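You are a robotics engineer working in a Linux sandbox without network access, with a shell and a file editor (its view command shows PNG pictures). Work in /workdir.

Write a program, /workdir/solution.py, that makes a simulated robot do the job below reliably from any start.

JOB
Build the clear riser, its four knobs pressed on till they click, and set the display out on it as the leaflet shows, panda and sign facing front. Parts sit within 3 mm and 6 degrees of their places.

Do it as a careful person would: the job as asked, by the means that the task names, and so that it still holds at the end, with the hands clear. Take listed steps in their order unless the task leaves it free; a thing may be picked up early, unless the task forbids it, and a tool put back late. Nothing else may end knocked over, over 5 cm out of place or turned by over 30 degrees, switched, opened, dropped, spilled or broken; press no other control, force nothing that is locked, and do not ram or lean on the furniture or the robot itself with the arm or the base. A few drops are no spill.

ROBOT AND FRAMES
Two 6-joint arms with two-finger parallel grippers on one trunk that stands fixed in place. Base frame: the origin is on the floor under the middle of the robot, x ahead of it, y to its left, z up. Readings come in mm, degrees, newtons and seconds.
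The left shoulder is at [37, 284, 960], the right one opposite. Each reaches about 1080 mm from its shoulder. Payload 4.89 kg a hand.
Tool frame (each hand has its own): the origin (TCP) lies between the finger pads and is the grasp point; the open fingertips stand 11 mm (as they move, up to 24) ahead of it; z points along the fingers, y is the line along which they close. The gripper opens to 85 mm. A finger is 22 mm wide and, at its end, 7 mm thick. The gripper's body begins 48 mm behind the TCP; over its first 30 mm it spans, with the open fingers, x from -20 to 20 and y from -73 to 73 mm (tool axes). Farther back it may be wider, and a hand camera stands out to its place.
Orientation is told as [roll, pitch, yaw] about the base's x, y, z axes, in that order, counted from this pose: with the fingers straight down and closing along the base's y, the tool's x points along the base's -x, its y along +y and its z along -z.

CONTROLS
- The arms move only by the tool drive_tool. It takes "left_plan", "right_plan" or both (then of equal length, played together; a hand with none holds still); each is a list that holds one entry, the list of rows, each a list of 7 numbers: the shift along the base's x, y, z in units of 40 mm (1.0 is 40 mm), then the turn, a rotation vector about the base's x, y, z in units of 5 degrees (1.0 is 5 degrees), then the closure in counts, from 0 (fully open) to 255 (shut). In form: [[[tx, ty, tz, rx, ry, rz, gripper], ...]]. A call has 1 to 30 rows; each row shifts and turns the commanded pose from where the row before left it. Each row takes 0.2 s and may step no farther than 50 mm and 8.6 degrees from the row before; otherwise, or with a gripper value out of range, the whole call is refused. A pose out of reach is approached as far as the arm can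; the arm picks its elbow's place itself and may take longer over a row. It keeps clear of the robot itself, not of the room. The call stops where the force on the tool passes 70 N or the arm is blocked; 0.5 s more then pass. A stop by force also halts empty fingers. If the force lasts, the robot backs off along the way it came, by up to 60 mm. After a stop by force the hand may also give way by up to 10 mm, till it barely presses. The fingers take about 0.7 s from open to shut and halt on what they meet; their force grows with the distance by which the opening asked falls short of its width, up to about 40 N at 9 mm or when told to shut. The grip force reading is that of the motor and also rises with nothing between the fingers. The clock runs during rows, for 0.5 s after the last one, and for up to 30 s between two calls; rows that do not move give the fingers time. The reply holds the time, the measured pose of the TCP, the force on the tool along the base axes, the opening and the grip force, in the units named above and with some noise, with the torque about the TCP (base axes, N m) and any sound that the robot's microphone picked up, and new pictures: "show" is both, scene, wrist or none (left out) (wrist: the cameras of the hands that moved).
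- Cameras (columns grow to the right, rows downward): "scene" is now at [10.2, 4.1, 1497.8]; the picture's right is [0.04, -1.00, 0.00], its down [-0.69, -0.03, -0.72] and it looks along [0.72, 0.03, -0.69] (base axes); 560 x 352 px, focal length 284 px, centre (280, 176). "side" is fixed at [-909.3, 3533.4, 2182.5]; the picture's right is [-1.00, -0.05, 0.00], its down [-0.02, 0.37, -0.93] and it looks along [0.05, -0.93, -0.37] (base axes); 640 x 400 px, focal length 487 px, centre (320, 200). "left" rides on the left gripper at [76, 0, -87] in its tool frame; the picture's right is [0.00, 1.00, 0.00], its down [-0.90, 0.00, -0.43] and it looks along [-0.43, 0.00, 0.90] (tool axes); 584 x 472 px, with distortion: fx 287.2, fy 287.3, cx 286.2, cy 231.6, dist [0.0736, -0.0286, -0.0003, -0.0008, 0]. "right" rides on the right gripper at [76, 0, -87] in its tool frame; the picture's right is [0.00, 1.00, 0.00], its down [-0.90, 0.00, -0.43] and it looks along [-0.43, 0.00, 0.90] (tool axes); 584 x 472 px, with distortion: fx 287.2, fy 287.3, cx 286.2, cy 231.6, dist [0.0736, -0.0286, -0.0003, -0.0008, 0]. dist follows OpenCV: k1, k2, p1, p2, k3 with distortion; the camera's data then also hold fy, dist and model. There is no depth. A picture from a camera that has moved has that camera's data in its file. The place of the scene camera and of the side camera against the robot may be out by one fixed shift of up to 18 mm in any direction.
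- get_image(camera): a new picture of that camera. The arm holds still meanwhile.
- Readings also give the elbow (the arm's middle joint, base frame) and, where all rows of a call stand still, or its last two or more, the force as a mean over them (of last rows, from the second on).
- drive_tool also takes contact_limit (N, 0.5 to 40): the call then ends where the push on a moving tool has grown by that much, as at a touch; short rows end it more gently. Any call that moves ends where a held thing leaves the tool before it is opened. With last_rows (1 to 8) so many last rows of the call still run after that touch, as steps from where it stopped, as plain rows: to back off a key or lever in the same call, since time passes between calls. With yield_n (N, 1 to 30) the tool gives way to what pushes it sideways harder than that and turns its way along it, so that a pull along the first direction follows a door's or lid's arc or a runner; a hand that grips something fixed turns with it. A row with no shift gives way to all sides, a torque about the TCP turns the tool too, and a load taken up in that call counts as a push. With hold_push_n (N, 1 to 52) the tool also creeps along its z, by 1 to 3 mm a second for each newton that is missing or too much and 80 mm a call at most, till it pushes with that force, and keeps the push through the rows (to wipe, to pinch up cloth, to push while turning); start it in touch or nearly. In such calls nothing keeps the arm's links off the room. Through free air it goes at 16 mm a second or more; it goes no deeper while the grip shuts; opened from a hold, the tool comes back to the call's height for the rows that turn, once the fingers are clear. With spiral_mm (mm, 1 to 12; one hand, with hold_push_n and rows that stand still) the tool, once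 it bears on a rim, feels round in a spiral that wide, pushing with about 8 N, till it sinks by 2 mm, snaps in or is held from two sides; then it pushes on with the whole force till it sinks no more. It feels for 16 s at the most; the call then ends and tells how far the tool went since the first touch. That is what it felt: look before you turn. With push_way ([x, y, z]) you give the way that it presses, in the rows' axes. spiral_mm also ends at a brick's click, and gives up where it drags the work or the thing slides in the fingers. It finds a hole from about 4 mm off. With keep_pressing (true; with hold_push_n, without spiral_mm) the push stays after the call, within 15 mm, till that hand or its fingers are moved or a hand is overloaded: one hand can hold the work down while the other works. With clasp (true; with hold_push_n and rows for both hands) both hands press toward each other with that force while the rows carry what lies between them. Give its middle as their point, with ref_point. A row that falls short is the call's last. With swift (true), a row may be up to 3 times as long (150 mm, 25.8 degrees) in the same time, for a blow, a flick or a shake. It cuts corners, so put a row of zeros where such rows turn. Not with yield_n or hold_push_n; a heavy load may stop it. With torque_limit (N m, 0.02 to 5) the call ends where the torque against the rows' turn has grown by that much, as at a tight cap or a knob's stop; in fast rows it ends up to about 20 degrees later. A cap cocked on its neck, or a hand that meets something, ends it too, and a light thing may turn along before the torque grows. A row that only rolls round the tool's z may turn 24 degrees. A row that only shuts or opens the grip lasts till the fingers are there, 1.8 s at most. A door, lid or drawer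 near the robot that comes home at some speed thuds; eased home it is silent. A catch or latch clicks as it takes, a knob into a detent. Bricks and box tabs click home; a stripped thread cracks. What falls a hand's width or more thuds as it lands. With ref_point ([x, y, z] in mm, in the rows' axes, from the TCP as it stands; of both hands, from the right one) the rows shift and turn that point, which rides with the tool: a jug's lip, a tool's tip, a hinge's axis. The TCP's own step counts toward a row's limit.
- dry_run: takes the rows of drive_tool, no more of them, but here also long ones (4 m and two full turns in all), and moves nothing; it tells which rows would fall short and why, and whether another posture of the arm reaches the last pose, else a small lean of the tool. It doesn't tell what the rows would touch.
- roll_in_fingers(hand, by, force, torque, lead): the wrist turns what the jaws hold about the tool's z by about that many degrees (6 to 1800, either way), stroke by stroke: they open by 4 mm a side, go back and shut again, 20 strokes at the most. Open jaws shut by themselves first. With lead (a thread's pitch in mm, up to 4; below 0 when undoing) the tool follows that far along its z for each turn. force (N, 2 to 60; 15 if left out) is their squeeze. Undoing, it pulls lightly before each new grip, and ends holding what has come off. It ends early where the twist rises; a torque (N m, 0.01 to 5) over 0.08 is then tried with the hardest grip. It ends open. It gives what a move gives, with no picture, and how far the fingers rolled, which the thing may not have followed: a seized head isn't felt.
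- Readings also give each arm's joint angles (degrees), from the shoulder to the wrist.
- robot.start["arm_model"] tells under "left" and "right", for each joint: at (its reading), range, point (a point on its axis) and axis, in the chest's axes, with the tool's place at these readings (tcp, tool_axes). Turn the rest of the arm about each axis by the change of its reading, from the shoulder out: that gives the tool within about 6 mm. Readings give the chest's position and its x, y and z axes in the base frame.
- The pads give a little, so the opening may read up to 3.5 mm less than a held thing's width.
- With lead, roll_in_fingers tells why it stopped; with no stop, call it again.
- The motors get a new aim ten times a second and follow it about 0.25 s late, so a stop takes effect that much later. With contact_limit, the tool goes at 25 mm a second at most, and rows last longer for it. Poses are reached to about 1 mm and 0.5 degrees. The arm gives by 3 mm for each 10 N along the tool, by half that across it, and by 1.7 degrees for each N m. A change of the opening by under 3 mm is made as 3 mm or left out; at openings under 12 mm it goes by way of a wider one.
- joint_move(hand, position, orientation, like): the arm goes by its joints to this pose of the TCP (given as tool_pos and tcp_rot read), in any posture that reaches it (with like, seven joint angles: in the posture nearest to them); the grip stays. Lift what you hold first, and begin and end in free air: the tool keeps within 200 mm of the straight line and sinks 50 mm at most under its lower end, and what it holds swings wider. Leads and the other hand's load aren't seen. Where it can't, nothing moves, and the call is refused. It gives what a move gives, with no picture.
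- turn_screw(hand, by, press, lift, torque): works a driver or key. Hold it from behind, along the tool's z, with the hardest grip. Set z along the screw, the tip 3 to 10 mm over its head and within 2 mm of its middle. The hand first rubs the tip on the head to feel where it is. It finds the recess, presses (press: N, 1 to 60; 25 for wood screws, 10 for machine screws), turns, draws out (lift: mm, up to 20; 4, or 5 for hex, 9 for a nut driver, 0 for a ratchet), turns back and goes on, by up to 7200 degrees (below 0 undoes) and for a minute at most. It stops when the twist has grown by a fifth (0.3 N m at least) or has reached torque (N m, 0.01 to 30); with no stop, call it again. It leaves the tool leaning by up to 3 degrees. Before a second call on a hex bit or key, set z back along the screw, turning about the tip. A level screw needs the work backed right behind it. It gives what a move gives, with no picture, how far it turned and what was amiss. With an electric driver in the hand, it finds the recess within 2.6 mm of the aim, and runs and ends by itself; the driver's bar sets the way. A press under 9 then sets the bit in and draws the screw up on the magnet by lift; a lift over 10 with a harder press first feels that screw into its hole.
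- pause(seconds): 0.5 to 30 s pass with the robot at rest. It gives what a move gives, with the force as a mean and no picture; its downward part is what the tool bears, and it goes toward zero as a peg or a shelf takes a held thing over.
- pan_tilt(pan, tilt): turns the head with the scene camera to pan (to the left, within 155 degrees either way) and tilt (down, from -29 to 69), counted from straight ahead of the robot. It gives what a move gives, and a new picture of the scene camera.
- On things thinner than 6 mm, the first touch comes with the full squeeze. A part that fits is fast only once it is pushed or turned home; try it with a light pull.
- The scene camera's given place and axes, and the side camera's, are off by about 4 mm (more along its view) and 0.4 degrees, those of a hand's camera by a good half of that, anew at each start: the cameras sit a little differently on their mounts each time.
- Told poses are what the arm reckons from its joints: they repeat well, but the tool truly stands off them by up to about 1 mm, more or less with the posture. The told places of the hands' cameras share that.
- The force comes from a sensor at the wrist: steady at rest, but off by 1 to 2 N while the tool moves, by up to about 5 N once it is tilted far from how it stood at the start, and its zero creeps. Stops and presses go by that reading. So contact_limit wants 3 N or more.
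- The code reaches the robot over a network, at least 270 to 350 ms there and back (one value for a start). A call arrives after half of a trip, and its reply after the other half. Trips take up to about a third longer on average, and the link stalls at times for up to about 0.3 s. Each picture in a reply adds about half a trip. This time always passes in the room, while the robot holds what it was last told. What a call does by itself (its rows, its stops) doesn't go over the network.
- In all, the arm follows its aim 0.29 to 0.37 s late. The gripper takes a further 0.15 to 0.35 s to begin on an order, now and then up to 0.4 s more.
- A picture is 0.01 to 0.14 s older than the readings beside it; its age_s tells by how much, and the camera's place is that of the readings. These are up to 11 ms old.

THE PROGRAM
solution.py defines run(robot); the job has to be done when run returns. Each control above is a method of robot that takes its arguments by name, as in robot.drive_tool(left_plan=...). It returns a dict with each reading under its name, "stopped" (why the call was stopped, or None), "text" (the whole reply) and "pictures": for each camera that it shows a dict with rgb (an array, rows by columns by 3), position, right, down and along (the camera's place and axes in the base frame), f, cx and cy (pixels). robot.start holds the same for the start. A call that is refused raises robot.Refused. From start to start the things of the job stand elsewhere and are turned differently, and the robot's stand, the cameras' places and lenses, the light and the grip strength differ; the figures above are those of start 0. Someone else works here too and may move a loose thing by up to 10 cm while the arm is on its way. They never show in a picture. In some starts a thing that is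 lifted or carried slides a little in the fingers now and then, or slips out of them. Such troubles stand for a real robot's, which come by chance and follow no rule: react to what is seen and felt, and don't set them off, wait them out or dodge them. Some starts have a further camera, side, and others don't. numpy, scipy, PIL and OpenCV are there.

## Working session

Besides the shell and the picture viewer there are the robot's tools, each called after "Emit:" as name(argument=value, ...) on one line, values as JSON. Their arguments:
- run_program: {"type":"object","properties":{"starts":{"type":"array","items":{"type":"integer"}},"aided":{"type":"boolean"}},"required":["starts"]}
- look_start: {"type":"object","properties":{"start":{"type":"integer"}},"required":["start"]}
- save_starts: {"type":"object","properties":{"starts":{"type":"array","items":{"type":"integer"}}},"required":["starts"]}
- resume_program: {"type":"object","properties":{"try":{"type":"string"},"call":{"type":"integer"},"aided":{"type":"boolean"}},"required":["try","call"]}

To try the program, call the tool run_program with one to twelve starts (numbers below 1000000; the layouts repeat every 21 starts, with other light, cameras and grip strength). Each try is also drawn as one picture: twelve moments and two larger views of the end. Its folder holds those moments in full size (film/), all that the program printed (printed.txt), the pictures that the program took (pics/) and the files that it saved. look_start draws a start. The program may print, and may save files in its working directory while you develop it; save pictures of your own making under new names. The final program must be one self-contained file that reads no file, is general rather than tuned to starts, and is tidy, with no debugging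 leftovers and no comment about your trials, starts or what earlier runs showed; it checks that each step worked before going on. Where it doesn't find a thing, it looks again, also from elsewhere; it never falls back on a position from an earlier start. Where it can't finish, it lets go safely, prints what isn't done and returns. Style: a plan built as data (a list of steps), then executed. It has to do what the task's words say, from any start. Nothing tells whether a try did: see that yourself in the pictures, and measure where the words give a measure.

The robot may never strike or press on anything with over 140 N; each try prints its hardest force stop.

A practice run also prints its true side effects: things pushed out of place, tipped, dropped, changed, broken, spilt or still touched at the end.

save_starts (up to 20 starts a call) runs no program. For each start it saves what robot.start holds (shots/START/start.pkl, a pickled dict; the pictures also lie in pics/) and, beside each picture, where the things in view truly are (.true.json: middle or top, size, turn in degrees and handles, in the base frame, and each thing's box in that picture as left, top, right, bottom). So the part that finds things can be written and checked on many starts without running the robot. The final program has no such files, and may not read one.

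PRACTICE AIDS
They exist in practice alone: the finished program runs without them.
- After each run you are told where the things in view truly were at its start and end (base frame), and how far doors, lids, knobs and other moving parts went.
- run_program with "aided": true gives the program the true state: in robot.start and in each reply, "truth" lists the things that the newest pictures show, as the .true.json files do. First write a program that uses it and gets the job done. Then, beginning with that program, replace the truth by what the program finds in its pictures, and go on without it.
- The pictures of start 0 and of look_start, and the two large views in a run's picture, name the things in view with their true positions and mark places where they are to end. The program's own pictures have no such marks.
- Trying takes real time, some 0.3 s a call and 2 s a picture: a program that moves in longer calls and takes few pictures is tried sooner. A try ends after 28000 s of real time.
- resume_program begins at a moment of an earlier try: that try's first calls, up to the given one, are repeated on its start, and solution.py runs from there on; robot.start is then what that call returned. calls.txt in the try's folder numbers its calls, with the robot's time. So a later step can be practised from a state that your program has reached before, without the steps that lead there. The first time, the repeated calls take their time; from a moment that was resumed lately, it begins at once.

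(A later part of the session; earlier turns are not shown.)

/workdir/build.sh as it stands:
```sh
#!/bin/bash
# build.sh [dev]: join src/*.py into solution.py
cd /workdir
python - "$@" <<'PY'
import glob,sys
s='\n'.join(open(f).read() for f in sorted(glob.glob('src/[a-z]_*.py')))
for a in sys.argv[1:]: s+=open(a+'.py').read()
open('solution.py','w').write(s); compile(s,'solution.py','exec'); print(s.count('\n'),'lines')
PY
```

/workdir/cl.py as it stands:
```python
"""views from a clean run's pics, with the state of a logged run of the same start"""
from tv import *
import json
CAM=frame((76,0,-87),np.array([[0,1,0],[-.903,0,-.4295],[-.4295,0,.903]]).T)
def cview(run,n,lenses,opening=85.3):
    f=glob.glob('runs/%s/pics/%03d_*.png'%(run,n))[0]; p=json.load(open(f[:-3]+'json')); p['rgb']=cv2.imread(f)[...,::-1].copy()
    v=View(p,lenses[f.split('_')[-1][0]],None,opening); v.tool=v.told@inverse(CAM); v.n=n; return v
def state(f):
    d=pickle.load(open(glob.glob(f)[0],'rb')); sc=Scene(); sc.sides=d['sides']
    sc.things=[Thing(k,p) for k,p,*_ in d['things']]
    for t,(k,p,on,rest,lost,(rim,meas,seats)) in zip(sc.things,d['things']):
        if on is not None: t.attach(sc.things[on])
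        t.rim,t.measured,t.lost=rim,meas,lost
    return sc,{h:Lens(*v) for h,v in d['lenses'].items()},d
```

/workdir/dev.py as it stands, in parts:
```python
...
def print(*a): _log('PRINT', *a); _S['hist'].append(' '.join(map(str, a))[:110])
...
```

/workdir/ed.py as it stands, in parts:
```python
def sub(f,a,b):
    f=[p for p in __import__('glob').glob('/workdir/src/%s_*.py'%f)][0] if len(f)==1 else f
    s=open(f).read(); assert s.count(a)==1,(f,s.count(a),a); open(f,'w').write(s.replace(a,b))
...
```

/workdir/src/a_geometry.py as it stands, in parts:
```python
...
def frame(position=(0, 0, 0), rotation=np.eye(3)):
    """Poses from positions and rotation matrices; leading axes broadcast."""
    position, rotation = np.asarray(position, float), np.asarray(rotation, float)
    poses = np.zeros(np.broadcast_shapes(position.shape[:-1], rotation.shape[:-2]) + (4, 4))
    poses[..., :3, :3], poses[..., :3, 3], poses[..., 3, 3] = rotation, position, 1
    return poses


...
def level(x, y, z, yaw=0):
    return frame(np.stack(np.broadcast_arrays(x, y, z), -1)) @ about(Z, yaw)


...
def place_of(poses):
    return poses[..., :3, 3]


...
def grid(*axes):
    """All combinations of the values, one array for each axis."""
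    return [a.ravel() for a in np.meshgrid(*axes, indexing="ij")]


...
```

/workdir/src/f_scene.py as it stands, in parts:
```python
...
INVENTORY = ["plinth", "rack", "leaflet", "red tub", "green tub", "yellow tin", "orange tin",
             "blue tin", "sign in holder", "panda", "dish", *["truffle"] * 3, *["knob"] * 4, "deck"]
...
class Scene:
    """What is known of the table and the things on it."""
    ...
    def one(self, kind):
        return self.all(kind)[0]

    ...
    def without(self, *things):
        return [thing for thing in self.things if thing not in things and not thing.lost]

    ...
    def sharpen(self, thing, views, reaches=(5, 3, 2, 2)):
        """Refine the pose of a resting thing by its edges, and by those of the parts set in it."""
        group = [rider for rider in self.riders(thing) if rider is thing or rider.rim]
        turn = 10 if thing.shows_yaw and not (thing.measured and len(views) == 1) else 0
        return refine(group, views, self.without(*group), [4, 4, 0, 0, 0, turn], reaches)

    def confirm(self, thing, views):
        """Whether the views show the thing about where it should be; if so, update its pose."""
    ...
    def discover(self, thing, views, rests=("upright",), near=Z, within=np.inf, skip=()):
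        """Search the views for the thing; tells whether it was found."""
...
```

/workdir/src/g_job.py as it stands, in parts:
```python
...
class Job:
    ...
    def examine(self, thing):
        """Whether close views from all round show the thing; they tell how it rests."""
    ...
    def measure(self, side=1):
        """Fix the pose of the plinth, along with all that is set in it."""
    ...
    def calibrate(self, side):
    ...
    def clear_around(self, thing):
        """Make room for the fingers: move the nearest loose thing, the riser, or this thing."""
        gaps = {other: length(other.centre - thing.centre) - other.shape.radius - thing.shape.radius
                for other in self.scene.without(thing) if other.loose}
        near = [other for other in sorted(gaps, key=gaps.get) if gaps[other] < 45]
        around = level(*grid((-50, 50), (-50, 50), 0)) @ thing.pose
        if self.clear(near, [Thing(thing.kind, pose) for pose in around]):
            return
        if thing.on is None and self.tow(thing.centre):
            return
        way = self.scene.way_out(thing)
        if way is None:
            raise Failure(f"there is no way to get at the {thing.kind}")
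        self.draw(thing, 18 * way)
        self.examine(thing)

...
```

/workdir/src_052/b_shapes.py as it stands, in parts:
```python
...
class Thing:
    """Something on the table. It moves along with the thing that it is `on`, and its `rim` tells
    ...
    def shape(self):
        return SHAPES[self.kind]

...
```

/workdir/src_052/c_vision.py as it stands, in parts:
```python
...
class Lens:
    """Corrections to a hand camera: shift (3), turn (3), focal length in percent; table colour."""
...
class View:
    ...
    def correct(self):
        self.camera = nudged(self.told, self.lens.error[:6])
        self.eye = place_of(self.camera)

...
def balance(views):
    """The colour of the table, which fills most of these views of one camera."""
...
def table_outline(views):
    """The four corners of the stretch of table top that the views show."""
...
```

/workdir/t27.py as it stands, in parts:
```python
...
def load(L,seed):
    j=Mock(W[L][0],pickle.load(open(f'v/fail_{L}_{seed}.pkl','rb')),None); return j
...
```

```bash
cd /workdir && export OMP_NUM_THREADS=1 OPENBLAS_NUM_THREADS=1; python - <<'E'
from ed import *
sub('g','''        around = level(*grid((-50, 50), (-50, 50), 0)) @ thing.pose
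''','''        shifts = np.linspace(-1, 1, 7) * (thing.shape.radius + 30)
        around = level(*grid(shifts, shifts, 0)) @ thing.pose
''')
E
grep -n "def radius" -A4 src/b_shapes.py; grep -n "radius" src/b_shapes.py | head -5
nohup python fall.py l 6013 $(seq 100 260) > v/fall_f.txt 2>&1 &
cd /workdir; export OMP_NUM_THREADS=1 OPENBLAS_NUM_THREADS=1; nohup python fall.py 5026 5160 > v/fall_g.txt 2>&1 &
sleep 575; cat v/fall_f.txt v/fall_g.txt | wc -l; head -1 v/fall_f.txt | cut -c1-250; grep -h -v ' ok |' v/fall_f.txt v/fall_g.txt | cut -c1-200
```

```text
114:    def radius(self):
115-        return length(self.points - self.middle).max()
116-
117-    @cache
118-    def resting(self, rest):
61:def soft_box(colour, half_x, half_y, bottom, top, radius):
63:    insets = [(radius * (1 - np.cos(a)), radius * (1 - np.sin(a))) for a in np.radians([0, 45, 80])]
64:    slabs = [slab("", half_x - side, half_y - side, bottom + end, top - end, corner=radius - side)
75:def drum(colour, radius, bottom, top, at=(0, 0), role="solid"):
76:    return lathe(colour, [(radius, top), (radius, bottom)], at, role)
122
6013 ok | post lying 0 [1031.  355.] axis   | draw18 draw18 draw18 draw18 draw18 knob>table draw18 draw18 draw18 draw18 post>table post>goal 57s
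```

```bash
cd /workdir && export OMP_NUM_THREADS=1 OPENBLAS_NUM_THREADS=1; cat > t78.py <<'E'
from cl import *
import os
run='052_start166'
N=[(int(p.split('/')[-1][:3]),p.split('_')[-1][0]) for p in sorted(glob.glob(f'runs/{run}/pics/*.png')) if p.split('_')[-1][0] in 'lr']
N=[x for x in N if x[0]>0]; print(N[:24])
L={'l':Lens(),'r':Lens()}
V=[cview(run,n,L) for n,h in N[:22]]
L['l'].grey=balance(V[:3]); L['r'].grey=balance(V[3:6])
sc=Scene(); sc.sides=ConvexHull(table_outline(V[:6])).equations
sc.things=[Thing(k,frame(),lost=True) for k in INVENTORY]
for t in sc.things: t.lost=not sc.discover(t,V[:6])
deck=sc.one('deck')
for views in (V[6:14],V[14:22]):
    sc.sharpen(deck,views,(12,8,5)); print(calibrate(deck,views,sc.without(deck)),views[0].lens.error)
for v in V[:6]: v.correct()
for t in sc.without(deck): sc.confirm(t,V[:6]); print(t.kind,place_of(t.pose))
f=[g for g in sorted(glob.glob('runs/042_start124/p*_take_*.pkl')) if 'green' in pickle.load(open(g,'rb'))['step']][0]
s2,_,d=state(f)
for a,b in zip(s2.things,sc.things):
    if a.on is None and a.kind!='plinth': a.pose=b.pose
s2.one('plinth').pose=level(809,52,740,-88.8); s2.one('green tub').pose=pickle.load(open('v/tub166.pkl','rb'))
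d['things']=[(e[0],t.pose,*e[2:]) for e,t in zip(d['things'],s2.things)]
d['lenses']={h:(l.error,l.grey) for h,l in L.items()}; d['sides']=sc.sides; d['call']=345
os.makedirs('runs/fake166',exist_ok=True); pickle.dump(d,open('runs/fake166/p001_take_r.pkl','wb'))
E
python t78.py && cat > x16.py <<'E'

def _extra(job, robot):
    job.measure(-1); job.examine(job.scene.one('green tub'))
E
python rs.py fake166 1 x16; cat v/fall_f.txt v/fall_g.txt | wc -l; grep -h -v ' ok |' v/fall_f.txt v/fall_g.txt | cut -c1-200
```

```text
[(4, 'l'), (6, 'l'), (9, 'l'), (13, 'r'), (15, 'r'), (18, 'r'), (21, 'r'), (23, 'r'), (26, 'r'), (28, 'r'), (31, 'r'), (33, 'r'), (36, 'r'), (38, 'r'), (42, 'l'), (45, 'l'), (47, 'l'), (50, 'l'), (52, 'l'), (55, 'l'), (57, 'l'), (60, 'l'), (63, 'l'), (73, 'l')]
2415 [ 1.1  0.6 -4.4  0.3  0.2  0.  -0. ]
1997 [-0.5 -1.7  1.   0.3 -0.1  0.2 -0.3]
plinth [880.3  55.7 740. ]
rack [945.4 388.2 740. ]
leaflet [1049.4  252.4  740. ]
red tub [ 720.4 -431.7  740. ]
green tub [ 961.4 -199.2  740. ]
yellow tin [770.5 553.4 740. ]
orange tin [730.1 391.  740. ]
blue tin [666.4 372.5 740. ]
sign in holder [ 716.7 -322.7  740. ]
panda [ 942.6 -404.   740. ]
dish [ 785.  -215.1  740. ]
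truffle [ 893.3 -232.7  740. ]
truffle [ 964.5 -276.6  740. ]
truffle [1030.3 -257.1  740. ]
knob [819.  342.1 740. ]
knob [786.  433.6 740. ]
knob [737.5 341.5 740. ]
knob [829.6 286.7 740. ]
2291 lines
resume at call 345 set the green tub on its mark
137
```

Emit:
resume_program(try="052_start166", call=345, aided=true)

```text
start 166: the program ran to its end; ended at 2004 s after 330 calls; force stops 0; side effects: none; picture: runs/053_start166/film.png
truly, at the start (base frame, mm): riser plinth middle [881.0, 56.0, 756.0], turned -83.0 degrees; riser post middle [920.0, 457.0, 801.0], turned -68.0 degrees; riser post middle [937.0, 412.0, 801.0], turned -68.0 degrees; riser post middle [955.0, 368.0, 801.0], turned -68.0 degrees; riser post middle [973.0, 323.0, 801.0], turned -68.0 degrees; clear riser deck middle [686.0, 14.0, 755.0], turned -89.0 degrees; small cocoa tub middle [961.0, -199.0, 784.0], turned -113.0 degrees; small cocoa tub middle [719.0, -431.0, 784.0], turned 135.0 degrees; panda ornament middle [941.0, -403.0, 780.0], turned 138.0 degrees; oblong sweet dish middle [784.0, -215.0, 750.0], turned -94.0 degrees; foil truffle middle [1028.0, -257.0, 750.0], turned 113.0 degrees; foil truffle middle [892.0, -232.0, 750.0], turned 153.0 degrees; foil truffle middle [963.0, -276.0, 750.0], turned 82.0 degrees; roast sample tin middle [771.0, 555.0, 771.0], turned 111.0 degrees; roast sample tin middle [731.0, 392.0, 771.0], turned -1.0 degrees; roast sample tin middle [667.0, 374.0, 771.0], turned 72.0 degrees
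truly, at the end (base frame, mm): riser plinth middle [722.0, 50.0, 756.0], turned -88.0 degrees; riser post middle [724.0, -112.0, 803.0], turned -103.0 degrees; riser post middle [714.0, 213.0, 803.0], turned -73.0 degrees; riser post middle [800.0, -110.0, 803.0], turned -147.0 degrees; riser post middle [790.0, 215.0, 803.0], turned -73.0 degrees; clear riser deck middle [756.0, 52.0, 860.0], turned -88.0 degrees; small cocoa tub middle [750.0, 163.0, 894.0], turned -89.0 degrees; small cocoa tub middle [753.0, 95.0, 894.0], turned -88.0 degrees; panda ornament middle [756.0, 23.0, 890.0], turned -88.0 degrees; oblong sweet dish middle [758.0, -52.0, 860.0], turned -88.0 degrees; foil truffle middle [788.0, -50.0, 864.0], turned 128.0 degrees; foil truffle middle [729.0, -52.0, 864.0], turned 138.0 degrees; foil truffle middle [757.0, -51.0, 864.0], turned 128.0 degrees; roast sample tin middle [660.0, 174.0, 777.0], turned 98.0 degrees; roast sample tin middle [661.0, 103.0, 777.0], turned -52.0 degrees; roast sample tin middle [663.0, 33.0, 777.0], turned 41.0 degrees
0 setbacks; ['done']
```

```bash
cd /workdir && grep -v '  #\|look p\|refine' runs/053_start166/log.txt | cut -c1-175 | head -90; cat v/fall_f.txt v/fall_g.txt | wc -l; grep -h -v ' ok |' v/fall_f.txt v/fall_g.txt | cut -c1-200; cat v/fall_f.txt v/fall_g.txt | awk '{n=gsub(/>table/,">table"); m=gsub(/draw18/,"d"); if (n>4||m>5) print}' | cut -c1-220
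```

```text
 916.8   confirm plinth True n 1343 share 0.58 like 0.69 [809.1  51.9 740. ] -88.9 err [ 0.  -0.1  0. ] yaw 0.1 tilt 0.0/0
 937.7   identify green tub True lying 90 [1088.4 -136.   761.6] -147.9 err [-2.9 -1.8 -0.6] yaw 0.1 tilt 89.0/89 2.1s
 937.7 STEP set the green tub on its mark call 13
 993.9   identify green tub True lying 90 [1075.2 -144.4  761.6] -147.9 err [-0.2 -0.1 -0.6] yaw 0.1 tilt 89.0/89 1.9s
 993.9   plan orange tin upright [748.1 105.8 746. ] -> [730. 340. 740.] L c1.1 w36 o51 | lean 5 roll 16 spare 189 | lean 5 roll 11 spare 273 0.6s
1023.6   confirm plinth True n 584 share 0.57 like 0.67 [808.2  50.8 740. ] -88.9 err [-0.9 -1.2  0. ] yaw 0.1 tilt 0.0/0
1068.9   identify orange tin True upright [731.4 340.5 740. ] 0.0 err [-0.6 -0.5 -0.2] yaw 0.0 tilt 0.0/0 0.6s
1068.9   plan blue tin upright [748.5  34.6 746. ] -> [840. 330. 740.] L c1.8 w36 o51 | lean 0 roll 21 spare 135 | lean 0 roll 27 spare 140 0.4s
1091.8   confirm plinth True n 599 share 0.61 like 0.69 [807.9  50.8 740. ] -88.9 err [-1.2 -1.2  0. ] yaw 0.1 tilt 0.0/0
1141.6   identify blue tin True upright [840.8 329.5 740. ] 0.0 err [-0.2 -0.5 -0.2] yaw 0.0 tilt 0.0/0 0.6s
1141.6   plan plinth upright [807.9  50.8 740. ] -> [715.  49. 740.] L c1.7 w36 o52 | lean 15 roll 19 spare 210 | lean 15 roll 22 spare 290 0.3s
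1162.0   confirm plinth True n 693 share 0.68 like 0.69 [808.4  51.  740. ] -88.9 err [-0.7 -1.   0. ] yaw 0.1 tilt 0.0/0
1185.2   confirm plinth True n 642 share 0.63 like 0.69 [721.4  49.7 740. ] -88.4 err [-0.7 -0.3  0. ] yaw -0.4 tilt 0.0/0
1192.5   confirm plinth True n 1251 share 0.61 like 0.73 [721.1  49.7 740. ] -88.3 err [-1.  -0.3  0. ] yaw -0.3 tilt 0.0/0
1251.0   identify green tub True lying 90 [1059.6 -154.2  761.3] -148.1 err [ 0.3  0.1 -1.3] yaw -0.1 tilt 89.5/89 1.9s
1304.5   identify green tub True lying 90 [1043.7 -163.5  761.6] -147.8 err [-0.7 -0.3 -0.6] yaw 0.2 tilt 89.0/89 2.0s
1357.5   identify green tub True lying 90 [1028.  -172.9  761.6] -148.2 err [-0.2  0.5 -0.6] yaw -0.2 tilt 89.0/89 2.0s
1411.2   identify green tub True lying 90 [1012.6 -182.   761.6] -148.0 err [ 0.3  0.3 -0.6] yaw 0.0 tilt 89.0/89 2.0s
1465.3   identify green tub True lying 90 [ 997.2 -191.1  761.6] -147.8 err [-0.3  0.1 -0.6] yaw 0.2 tilt 89.0/89 2.1s
1465.3   plan truffle upright [ 893.3 -232.7  740. ] -> [ 850. -350.  740.] R c0.3 w21 o36 | lean 0 roll 4 spare 72 | lean 0 roll 10 spare 134 0.4s
1489.8   confirm truffle True n 58 share 0.79 like 0.73 [ 891.8 -232.5  740. ] 0.0 err [-0.2 -0.5 -0.3] yaw -0.0 tilt 0.0/0
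1529.8   identify truffle True upright [ 850.8 -350.   740. ] 0.0 err [-0.2 -0.  -0.3] yaw -0.0 tilt 0.0/0 3.3s
1584.1   identify green tub True lying 90 [ 981.4 -200.6  761.6] -147.7 err [-0.   0.6 -0.6] yaw 0.3 tilt 89.0/89 2.1s
1584.1   plan green tub lying 90 [ 981.4 -200.6  761.6] -> [ 930. -170.  740.] R c14.2 w55 o70 | lean 35 roll 70 spare 20 | lean 54 roll 80 spare 55 0.1s
1594.7   confirm green tub True n 265 share 0.91 like 0.42 [ 980.7 -200.2  761.6] -147.7 err [-0.8  1.  -0.6] yaw 0.3 tilt 89.0/89
1637.0   identify green tub True upright [ 930.7 -169.3  740. ] 179.8 err [ 0.7 -0.3 -0. ] yaw -0.2 tilt 0.0/0 1.0s
1637.0   plan green tub upright [ 930.7 -169.3  740. ] -> [750.2 162.6 850. ] R c1.8 w46 o61 | lean 10 roll 8 spare 58 | lean 10 roll -62 spare 27 0.3s
1644.6   confirm green tub True n 165 share 0.85 like 0.39 [ 930.  -169.5  740. ] -179.8 err [ 0.  -0.5 -0. ] yaw 0.2 tilt 0.0/0
1662.2   confirm plinth True n 180 share 0.40 like 0.75 [721.4  49.8 740. ] -88.3 err [-0.7 -0.2  0. ] yaw -0.3 tilt 0.0/0
1673.9   confirm plinth True n 222 share 0.49 like 0.79 [722.8  49.9 740. ] -88.3 err [ 0.7 -0.1  0. ] yaw -0.3 tilt 0.0/0
1673.9   confirm green tub True n 168 share 0.92 like 0.27 [750.7 163.  850. ] -88.9 err [ 0.7  0.  -0. ] yaw 0.1 tilt 0.0/0
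1673.9 STEP set the red tub on its mark call 205
1673.9   plan red tub upright [ 720.4 -431.7  740. ] -> [753.9  93.8 850. ] R c1.0 w46 o61 | lean 0 roll 33 spare 263 | lean 0 roll -64 spare 38 0.5s
1682.6   confirm red tub True n 177 share 0.97 like 0.49 [ 719.4 -431.3  740. ] 134.6 err [ 0.4 -0.3 -0. ] yaw -0.4 tilt 0.0/0
1701.5   confirm plinth True n 281 share 0.55 like 0.63 [722.9  50.4 740. ] -88.3 err [0.8 0.4 0. ] yaw -0.3 tilt 0.0/0
1716.5   confirm plinth True n 283 share 0.46 like 0.67 [723.1  50.3 740. ] -88.3 err [1.  0.3 0. ] yaw -0.3 tilt 0.0/0
1716.5   confirm red tub True n 166 share 0.91 like -0.02 [753.4  94.2 850. ] -87.9 err [ 0.4 -0.8 -0. ] yaw 0.1 tilt 0.0/0
1716.5 STEP set the dish on its mark call 219
1716.5   plan dish upright [ 785.  -215.1  740. ] -> [758.5 -51.9 850. ] R c0.3 w56 o71 | lean 0 roll 10 spare 174 | lean 0 roll 16 spare 122 0.4s
1723.1   confirm dish True n 123 share 0.95 like 1.00 [ 784.5 -215.2  740. ] 85.9 err [ 0.5 -0.2  0. ] yaw -0.1 tilt 0.0/0
1739.1   confirm plinth True n 446 share 0.50 like 0.74 [722.8  50.  740. ] -88.3 err [0.7 0.  0. ] yaw -0.3 tilt 0.0/0
1749.7   confirm plinth True n 420 share 0.56 like 0.71 [722.8  49.9 740. ] -88.3 err [ 0.7 -0.1  0. ] yaw -0.3 tilt 0.0/0
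1749.7   confirm dish True n 100 share 0.67 like 0.98 [758.3 -51.5 850. ] 91.2 err [0.3 0.5 0. ] yaw -0.8 tilt 0.0/0
1749.7 STEP set the panda on its mark call 231
1749.7   plan panda upright [ 942.6 -404.   740. ] -> [756.   22.8 850. ] R c2.0 w49 o64 | lean 5 roll 3 spare 63 | lean 5 roll -100 spare 88 0.9s
1755.6   confirm panda True n 196 share 0.79 like 0.79 [ 941.3 -404.2  740. ] 138.2 err [ 0.3 -1.2 -0.5] yaw 0.2 tilt 0.0/0
1775.5   confirm plinth True n 198 share 0.44 like 0.47 [723.3  50.2 740. ] -88.3 err [1.2 0.2 0. ] yaw -0.3 tilt 0.0/0
1788.0   confirm plinth True n 274 share 0.53 like 0.39 [723.5  50.1 740. ] -88.3 err [1.4 0.1 0. ] yaw -0.3 tilt 0.0/0
1788.0   confirm panda True n 167 share 0.70 like 0.75 [757.1  23.1 850. ] -87.4 err [ 1.1  0.1 -0.5] yaw 0.6 tilt 0.0/0
1788.0 STEP lay truffle 1 in the dish call 244
1788.0   plan truffle upright [ 964.5 -276.6  740. ] -> [759.1 -51.3 854. ] R c1.0 w21 o36 | lean 5 roll -45 spare 27 | lean 5 roll -75 spare 129 0.3s
1794.5   confirm truffle True n 59 share 0.78 like 0.77 [ 963.4 -276.5  740. ] 0.0 err [ 0.4 -0.5 -0.3] yaw -0.0 tilt 0.0/0
1808.5   confirm plinth True n 251 share 0.50 like 0.62 [722.7  49.9 740. ] -88.3 err [ 0.6 -0.1  0. ] yaw -0.3 tilt 0.0/0
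1808.5   confirm dish True n 42 share 0.45 like 0.85 [758.1 -51.1 850. ] 91.2 err [0.1 0.9 0. ] yaw -0.8 tilt 0.0/0
1818.4   confirm plinth True n 232 share 0.45 like 0.64 [722.6  50.  740. ] -88.3 err [0.5 0.  0. ] yaw -0.3 tilt 0.0/0
1818.4   confirm dish True n 55 share 0.51 like 0.90 [758.1 -51.2 850. ] 91.2 err [0.1 0.8 0. ] yaw -0.8 tilt 0.0/0
1818.4   confirm truffle True n 63 share 0.83 like 0.77 [757.4 -51.2 854. ] 46.2 err [ 0.4 -0.2 -0.3] yaw -0.0 tilt 0.0/0
1818.4 STEP lay truffle 2 in the dish call 256
1818.4   plan truffle upright [ 850.8 -350.   740. ] -> [729.1 -51.8 854. ] R c4.4 w21 o36 | lean 0 roll -5 spare 133 | lean 0 roll 18 spare 145 0.3s
1824.5   confirm truffle True n 55 share 0.76 like 0.64 [ 850.3 -350.   740. ] 0.0 err [-0.7 -0.  -0.3] yaw -0.0 tilt 0.0/0
1838.7   confirm plinth True n 428 share 0.62 like 0.80 [722.8  50.  740. ] -88.3 err [0.7 0.  0. ] yaw -0.3 tilt 0.0/0
1838.7   confirm dish True n 68 share 0.82 like 0.97 [758.5 -51.5 850. ] 91.2 err [0.5 0.5 0. ] yaw -0.8 tilt 0.0/0
1848.2   confirm plinth True n 435 share 0.62 like 0.77 [722.8  49.9 740. ] -88.3 err [ 0.7 -0.1  0. ] yaw -0.3 tilt 0.0/0
1848.2   confirm dish True n 77 share 0.93 like 0.95 [758.6 -51.7 850. ] 91.2 err [0.6 0.3 0. ] yaw -0.8 tilt 0.0/0
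1848.2   confirm truffle True n 47 share 0.67 like 0.74 [729.2 -52.  854. ] 1.2 err [ 0.2 -0.  -0.3] yaw -0.0 tilt 0.0/0
1848.2 STEP lay truffle 3 in the dish call 268
1848.2   plan truffle upright [1030.3 -257.1  740. ] -> [787.6 -51.1 854. ] R c7.1 w21 o36 | lean 20 roll 2 spare 21 | lean 20 roll 1 spare 180 0.2s
1853.3   confirm truffle True n 70 share 0.90 like 0.76 [1028.  -256.9  740. ] 0.0 err [ 0.   0.1 -0.3] yaw 0.0 tilt 0.0/0
1867.0   confirm plinth True n 181 share 0.50 like 0.80 [721.6  50.5 740. ] -88.3 err [-0.5  0.5  0. ] yaw -0.3 tilt 0.0/0
1867.0   confirm dish True n 92 share 0.67 like 0.93 [757.8 -51.3 850. ] 91.2 err [-0.2  0.7  0. ] yaw -0.8 tilt 0.0/0
1876.6   confirm plinth True n 168 share 0.47 like 1.00 [721.4  50.7 740. ] -88.3 err [-0.7  0.7  0. ] yaw -0.3 tilt 0.0/0
1876.6   confirm dish True n 103 share 0.69 like 0.96 [758.1 -51.4 850. ] 91.2 err [0.1 0.6 0. ] yaw -0.8 tilt 0.0/0
1876.6   confirm truffle True n 54 share 0.82 like 0.82 [787.7 -50.1 854. ] 16.2 err [-0.3 -0.1 -0.3] yaw -0.0 tilt 0.0/0
1876.6 STEP look the display over call 280
1884.0   confirm plinth True n 838 share 0.64 like 0.72 [722.7  50.3 740. ] -88.4 err [0.6 0.3 0. ] yaw -0.4 tilt 0.0/0
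1884.0   confirm red tub True n 238 share 0.89 like 0.73 [752.9  94.4 850. ] -88.0 err [-0.1 -0.6 -0. ] yaw 0.0 tilt 0.0/0
1884.0   confirm green tub True n 197 share 0.90 like 0.62 [750.3 163.3 850. ] -88.7 err [ 0.3  0.3 -0. ] yaw 0.3 tilt 0.0/0
1884.0   confirm panda True n 274 share 0.72 like 0.65 [757.   22.9 850. ] -87.6 err [ 1.  -0.1 -0.5] yaw 0.4 tilt 0.0/0
1884.0   confirm dish True n 147 share 0.94 like 0.97 [758.6 -51.9 850. ] 91.8 err [0.6 0.1 0. ] yaw -0.2 tilt 0.0/0
1884.0   confirm truffle True n 71 share 0.82 like 0.73 [729.2 -51.9 854. ] 1.8 err [ 0.2  0.1 -0.3] yaw -0.0 tilt 0.0/0
1884.0   confirm truffle True n 64 share 0.86 like 0.69 [757.1 -51.1 854. ] 46.8 err [ 0.1 -0.1 -0.3] yaw -0.0 tilt 0.0/0
1884.0   confirm truffle True n 54 share 0.83 like 0.75 [788.2 -50.2 854. ] 16.8 err [ 0.2 -0.2 -0.3] yaw -0.0 tilt 0.0/0
1884.0   plan orange tin upright [731.4 340.5 740. ] -> [661.2 103.6 746. ] L c0.9 w36 o51 | lean 5 roll 26 spare 269 | lean 5 roll 19 spare 266 0.4s
1893.9   confirm orange tin True n 112 share 0.61 like 0.71 [730.8 340.2 740. ] 0.0 err [-1.2 -0.8 -0.2] yaw 0.0 tilt 0.0/0
1908.8   confirm plinth True n 571 share 0.68 like 0.74 [721.3  49.8 740. ] -88.4 err [-0.8 -0.2  0. ] yaw -0.4 tilt 0.0/0
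1925.7   confirm plinth True n 577 share 0.63 like 0.81 [721.6  49.6 740. ] -88.4 err [-0.5 -0.4  0. ] yaw -0.4 tilt 0.0/0
1925.7   confirm orange tin True n 50 share 0.96 like 1.00 [660.7 102.5 746. ] -28.4 err [-0.3 -0.5 -0.2] yaw -0.0 tilt 0.0/0
1932.3   confirm plinth True n 871 share 0.57 like 0.69 [721.4  49.6 740. ] -88.4 err [-0.7 -0.4  0. ] yaw -0.4 tilt 0.0/0
1932.3   confirm red tub True n 241 share 0.90 like 0.77 [751.7  93.8 850. ] -87.9 err [-1.3 -1.2 -0. ] yaw 0.1 tilt 0.0/0
1932.3   confirm green tub True n 216 share 0.90 like 0.57 [749.3 162.5 850. ] -88.6 err [-0.7 -0.5 -0. ] yaw 0.4 tilt 0.0/0
296
5105 FAIL no way to reach | truffle on its head [1080.   38.] axis [-0.4 -0.2] built |  12s
5115 FAIL no way to reach | sign upright [1026. -274.] axis [0. 0.]  | truffle>table tub>table 16s
6013 ok | post lying 0 [1031.  355.] axis   | d d d d d knob>table d d d d post>table post>goal 57s
5116 ok | post lying 0 [1020. -216.] axis   | truffle>table d d d d d d d post>table post>goal 44s
5118 ok | post lying 0 [1024.  222.] axis   | tin>table d d d d d d d post>table post>goal 47s
5138 ok | green tub lying 90 [1052.  -66.] axis  built | truffle>table tin>table tin>table tow d d d dish>table d tub>table tub>goal 138s
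```

```bash
cd /workdir && ls && cat build.sh && rm -rf src_054 && cp -r src src_054 && ./build.sh && cp solution.py solution_054.py && wc -l solution.py && awk 'length>100' solution.py | head && python -c "import ast;ast.parse(open('solution.py').read());print('ok')" && diff solution_052.py solution.py
```

```text
ba.py
ba2.py
base.py
both.sh
build.sh
cal0.pkl
cal0b.pkl
cl.py
dev.py
drop.py
droppost.py
dump.py
e1.py
e2.py
ed.py
ex.py
f2.py
f3.py
f4.py
fall.py
fit.py
fr.py
id014.pkl
kin.py
lens010.pkl
lg.py
lg.sh
m1.py
m2.py
m3.py
meas.py
mock.py
mont.py
mp.py
off.py
ortho.py
p1.py
p2.py
p3.py
pics
pr.sh
r1.py
r2.py
r3.py
r4.py
rs.py
runs
sh.py
shots
shp.py
solution.py
solution_045.py
solution_052.py
src
src_010
src_013
src_015
src_017
src_023
src_025
src_028
src_032
src_037
src_041
src_045
src_050
src_052
start0
t1.py
t10.py
t11.py
t12.py
t13.py
t14.py
t15.py
t16.py
t17.py
t18.py
t19.py
t2.py
t20.py
t21.py
t22.py
t23.py
t24.py
t25.py
t26.py
t27.py
t28.py
t29.py
t3.py
t30.py
t31.py
t32.py
t33.py
t34.py
t35.py
t36.py
t37.py
t38.py
t39.py
t4.py
t40.py
t41.py
t42.py
t43.py
t44.py
t45.py
t46.py
t47.py
t48.py
t49.py
t5.py
t50.py
t51.py
t52.py
t53.py
t54.py
t55.py
t56.py
t57.py
t58.py
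t59.py
t6.py
t60.py
t61.py
t62.py
t63.py
t64.py
t65.py
t66.py
t67.py
t68.py
t69.py
t7.py
t70.py
t71.py
t72.py
t73.py
t74.py
t75.py
t76.py
t77.py
t78.py
t8.py
t9.py
tumb.py
tv.py
v
worlds.pkl
x1.py
x10.py
x11.py
x12.py
x13.py
x14.py
x15.py
x16.py
x2.py
x3.py
x4.py
x5.py
x6.py
x7.py
x8.py
x9.py
#!/bin/bash
# build.sh [dev]: join src/*.py into solution.py
cd /workdir
python - "$@" <<'PY'
import glob,sys
s='\n'.join(open(f).read() for f in sorted(glob.glob('src/[a-z]_*.py')))
for a in sys.argv[1:]: s+=open(a+'.py').read()
open('solution.py','w').write(s); compile(s,'solution.py','exec'); print(s.count('\n'),'lines')
PY
2189 lines
2189 solution.py
ok
16a17
> from scipy.sparse.csgraph import dijkstra
1520,1532c1521,1544
<         """The direction in which the thing soonest gets to where it can be taken; or None."""
<         relief, ways = Relief(self.without(thing)), []
<         body = apply(thing.pose, thing_skin(thing.shape)[:, :3])
<         for way, far in product(about(Z, np.arange(0, 360, 20))[:, :3, 0], (15, 40, 80)):
<             path = body + np.linspace(5, far, 6)[:, None, None] * way
<             blocked = np.mean(relief.room(path, body[:, 2].min() + 3) == 0)
<             there = Thing(thing.kind, frame(far * way) @ thing.pose)
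<             rolls = thing.lies * abs(np.cross(way, thing.pose[:3, 2])[2])
<             if blocked < 0.04 and self.inland(there.centre) > 30:
<                 cost = grasp_cost(there, relief) + far / 5 + 300 * blocked + 30 * rolls
<                 ways.append((cost, way))
<         cost, way = min(ways, key=lambda entry: entry[0], default=(np.inf, None))
<         return way if np.isfinite(cost) else None
---
>         """The direction in which the easiest way starts along which the thing can be dragged to
>         where it can be taken; or None."""
>         relief, axis = Relief(self.without(thing)), thing.pose[:3, 2]
>         cells = np.transpose(grid(range(-16, 17), range(-16, 17), 0))
>         shifts = apply(about(Z, np.degrees(np.arctan2(axis[1], axis[0]))), 12 * cells)
>         body, start = apply(thing.pose, thing_skin(thing.shape)[:, :3]), length(cells).argmin()
>         blocked = np.mean(relief.room(body + shifts[:, None], body[:, 2].min() + 3) == 0, axis=1)
>         inland = self.inland(thing.centre + shifts)
>         free = (blocked <= max(blocked[start], 0.04)) & (inland >= min(inland[start], 30))
>         steps, rolls = cells - cells[:, None], thing.lies and thing.shape.repeat != 180
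>         toil = length(steps) * (2.4 + 100 * blocked) + 6 * rolls * abs(steps[..., 1])
>         toils, before = dijkstra(toil * free * (length(steps) < 2.5), True, start, True)
>         ends = np.flatnonzero((cells % 2 == 0).all(1) & (toils > 0) & (inland > 30))
>         least, cell = np.inf, None
>         for end in ends[np.argsort(toils[ends])]:
>             if toils[end] < least:
>                 cost = grasp_cost(Thing(thing.kind, frame(shifts[end]) @ thing.pose), relief)
>                 if toils[end] + cost < least:
>                     least, cell = toils[end] + cost, end
>         if cell is None:
>             return None
>         while before[cell] != start:
>             cell = before[cell]
>         return shifts[cell] / length(shifts[cell])
1917c1929,1930
<         around = level(*grid((-50, 50), (-50, 50), 0)) @ thing.pose
---
>         shifts = np.linspace(-1, 1, 7) * (thing.shape.radius + 30)
>         around = level(*grid(shifts, shifts, 0)) @ thing.pose
2093c2106
<         for _ in range(20):
---
>         for _ in range(30):
```

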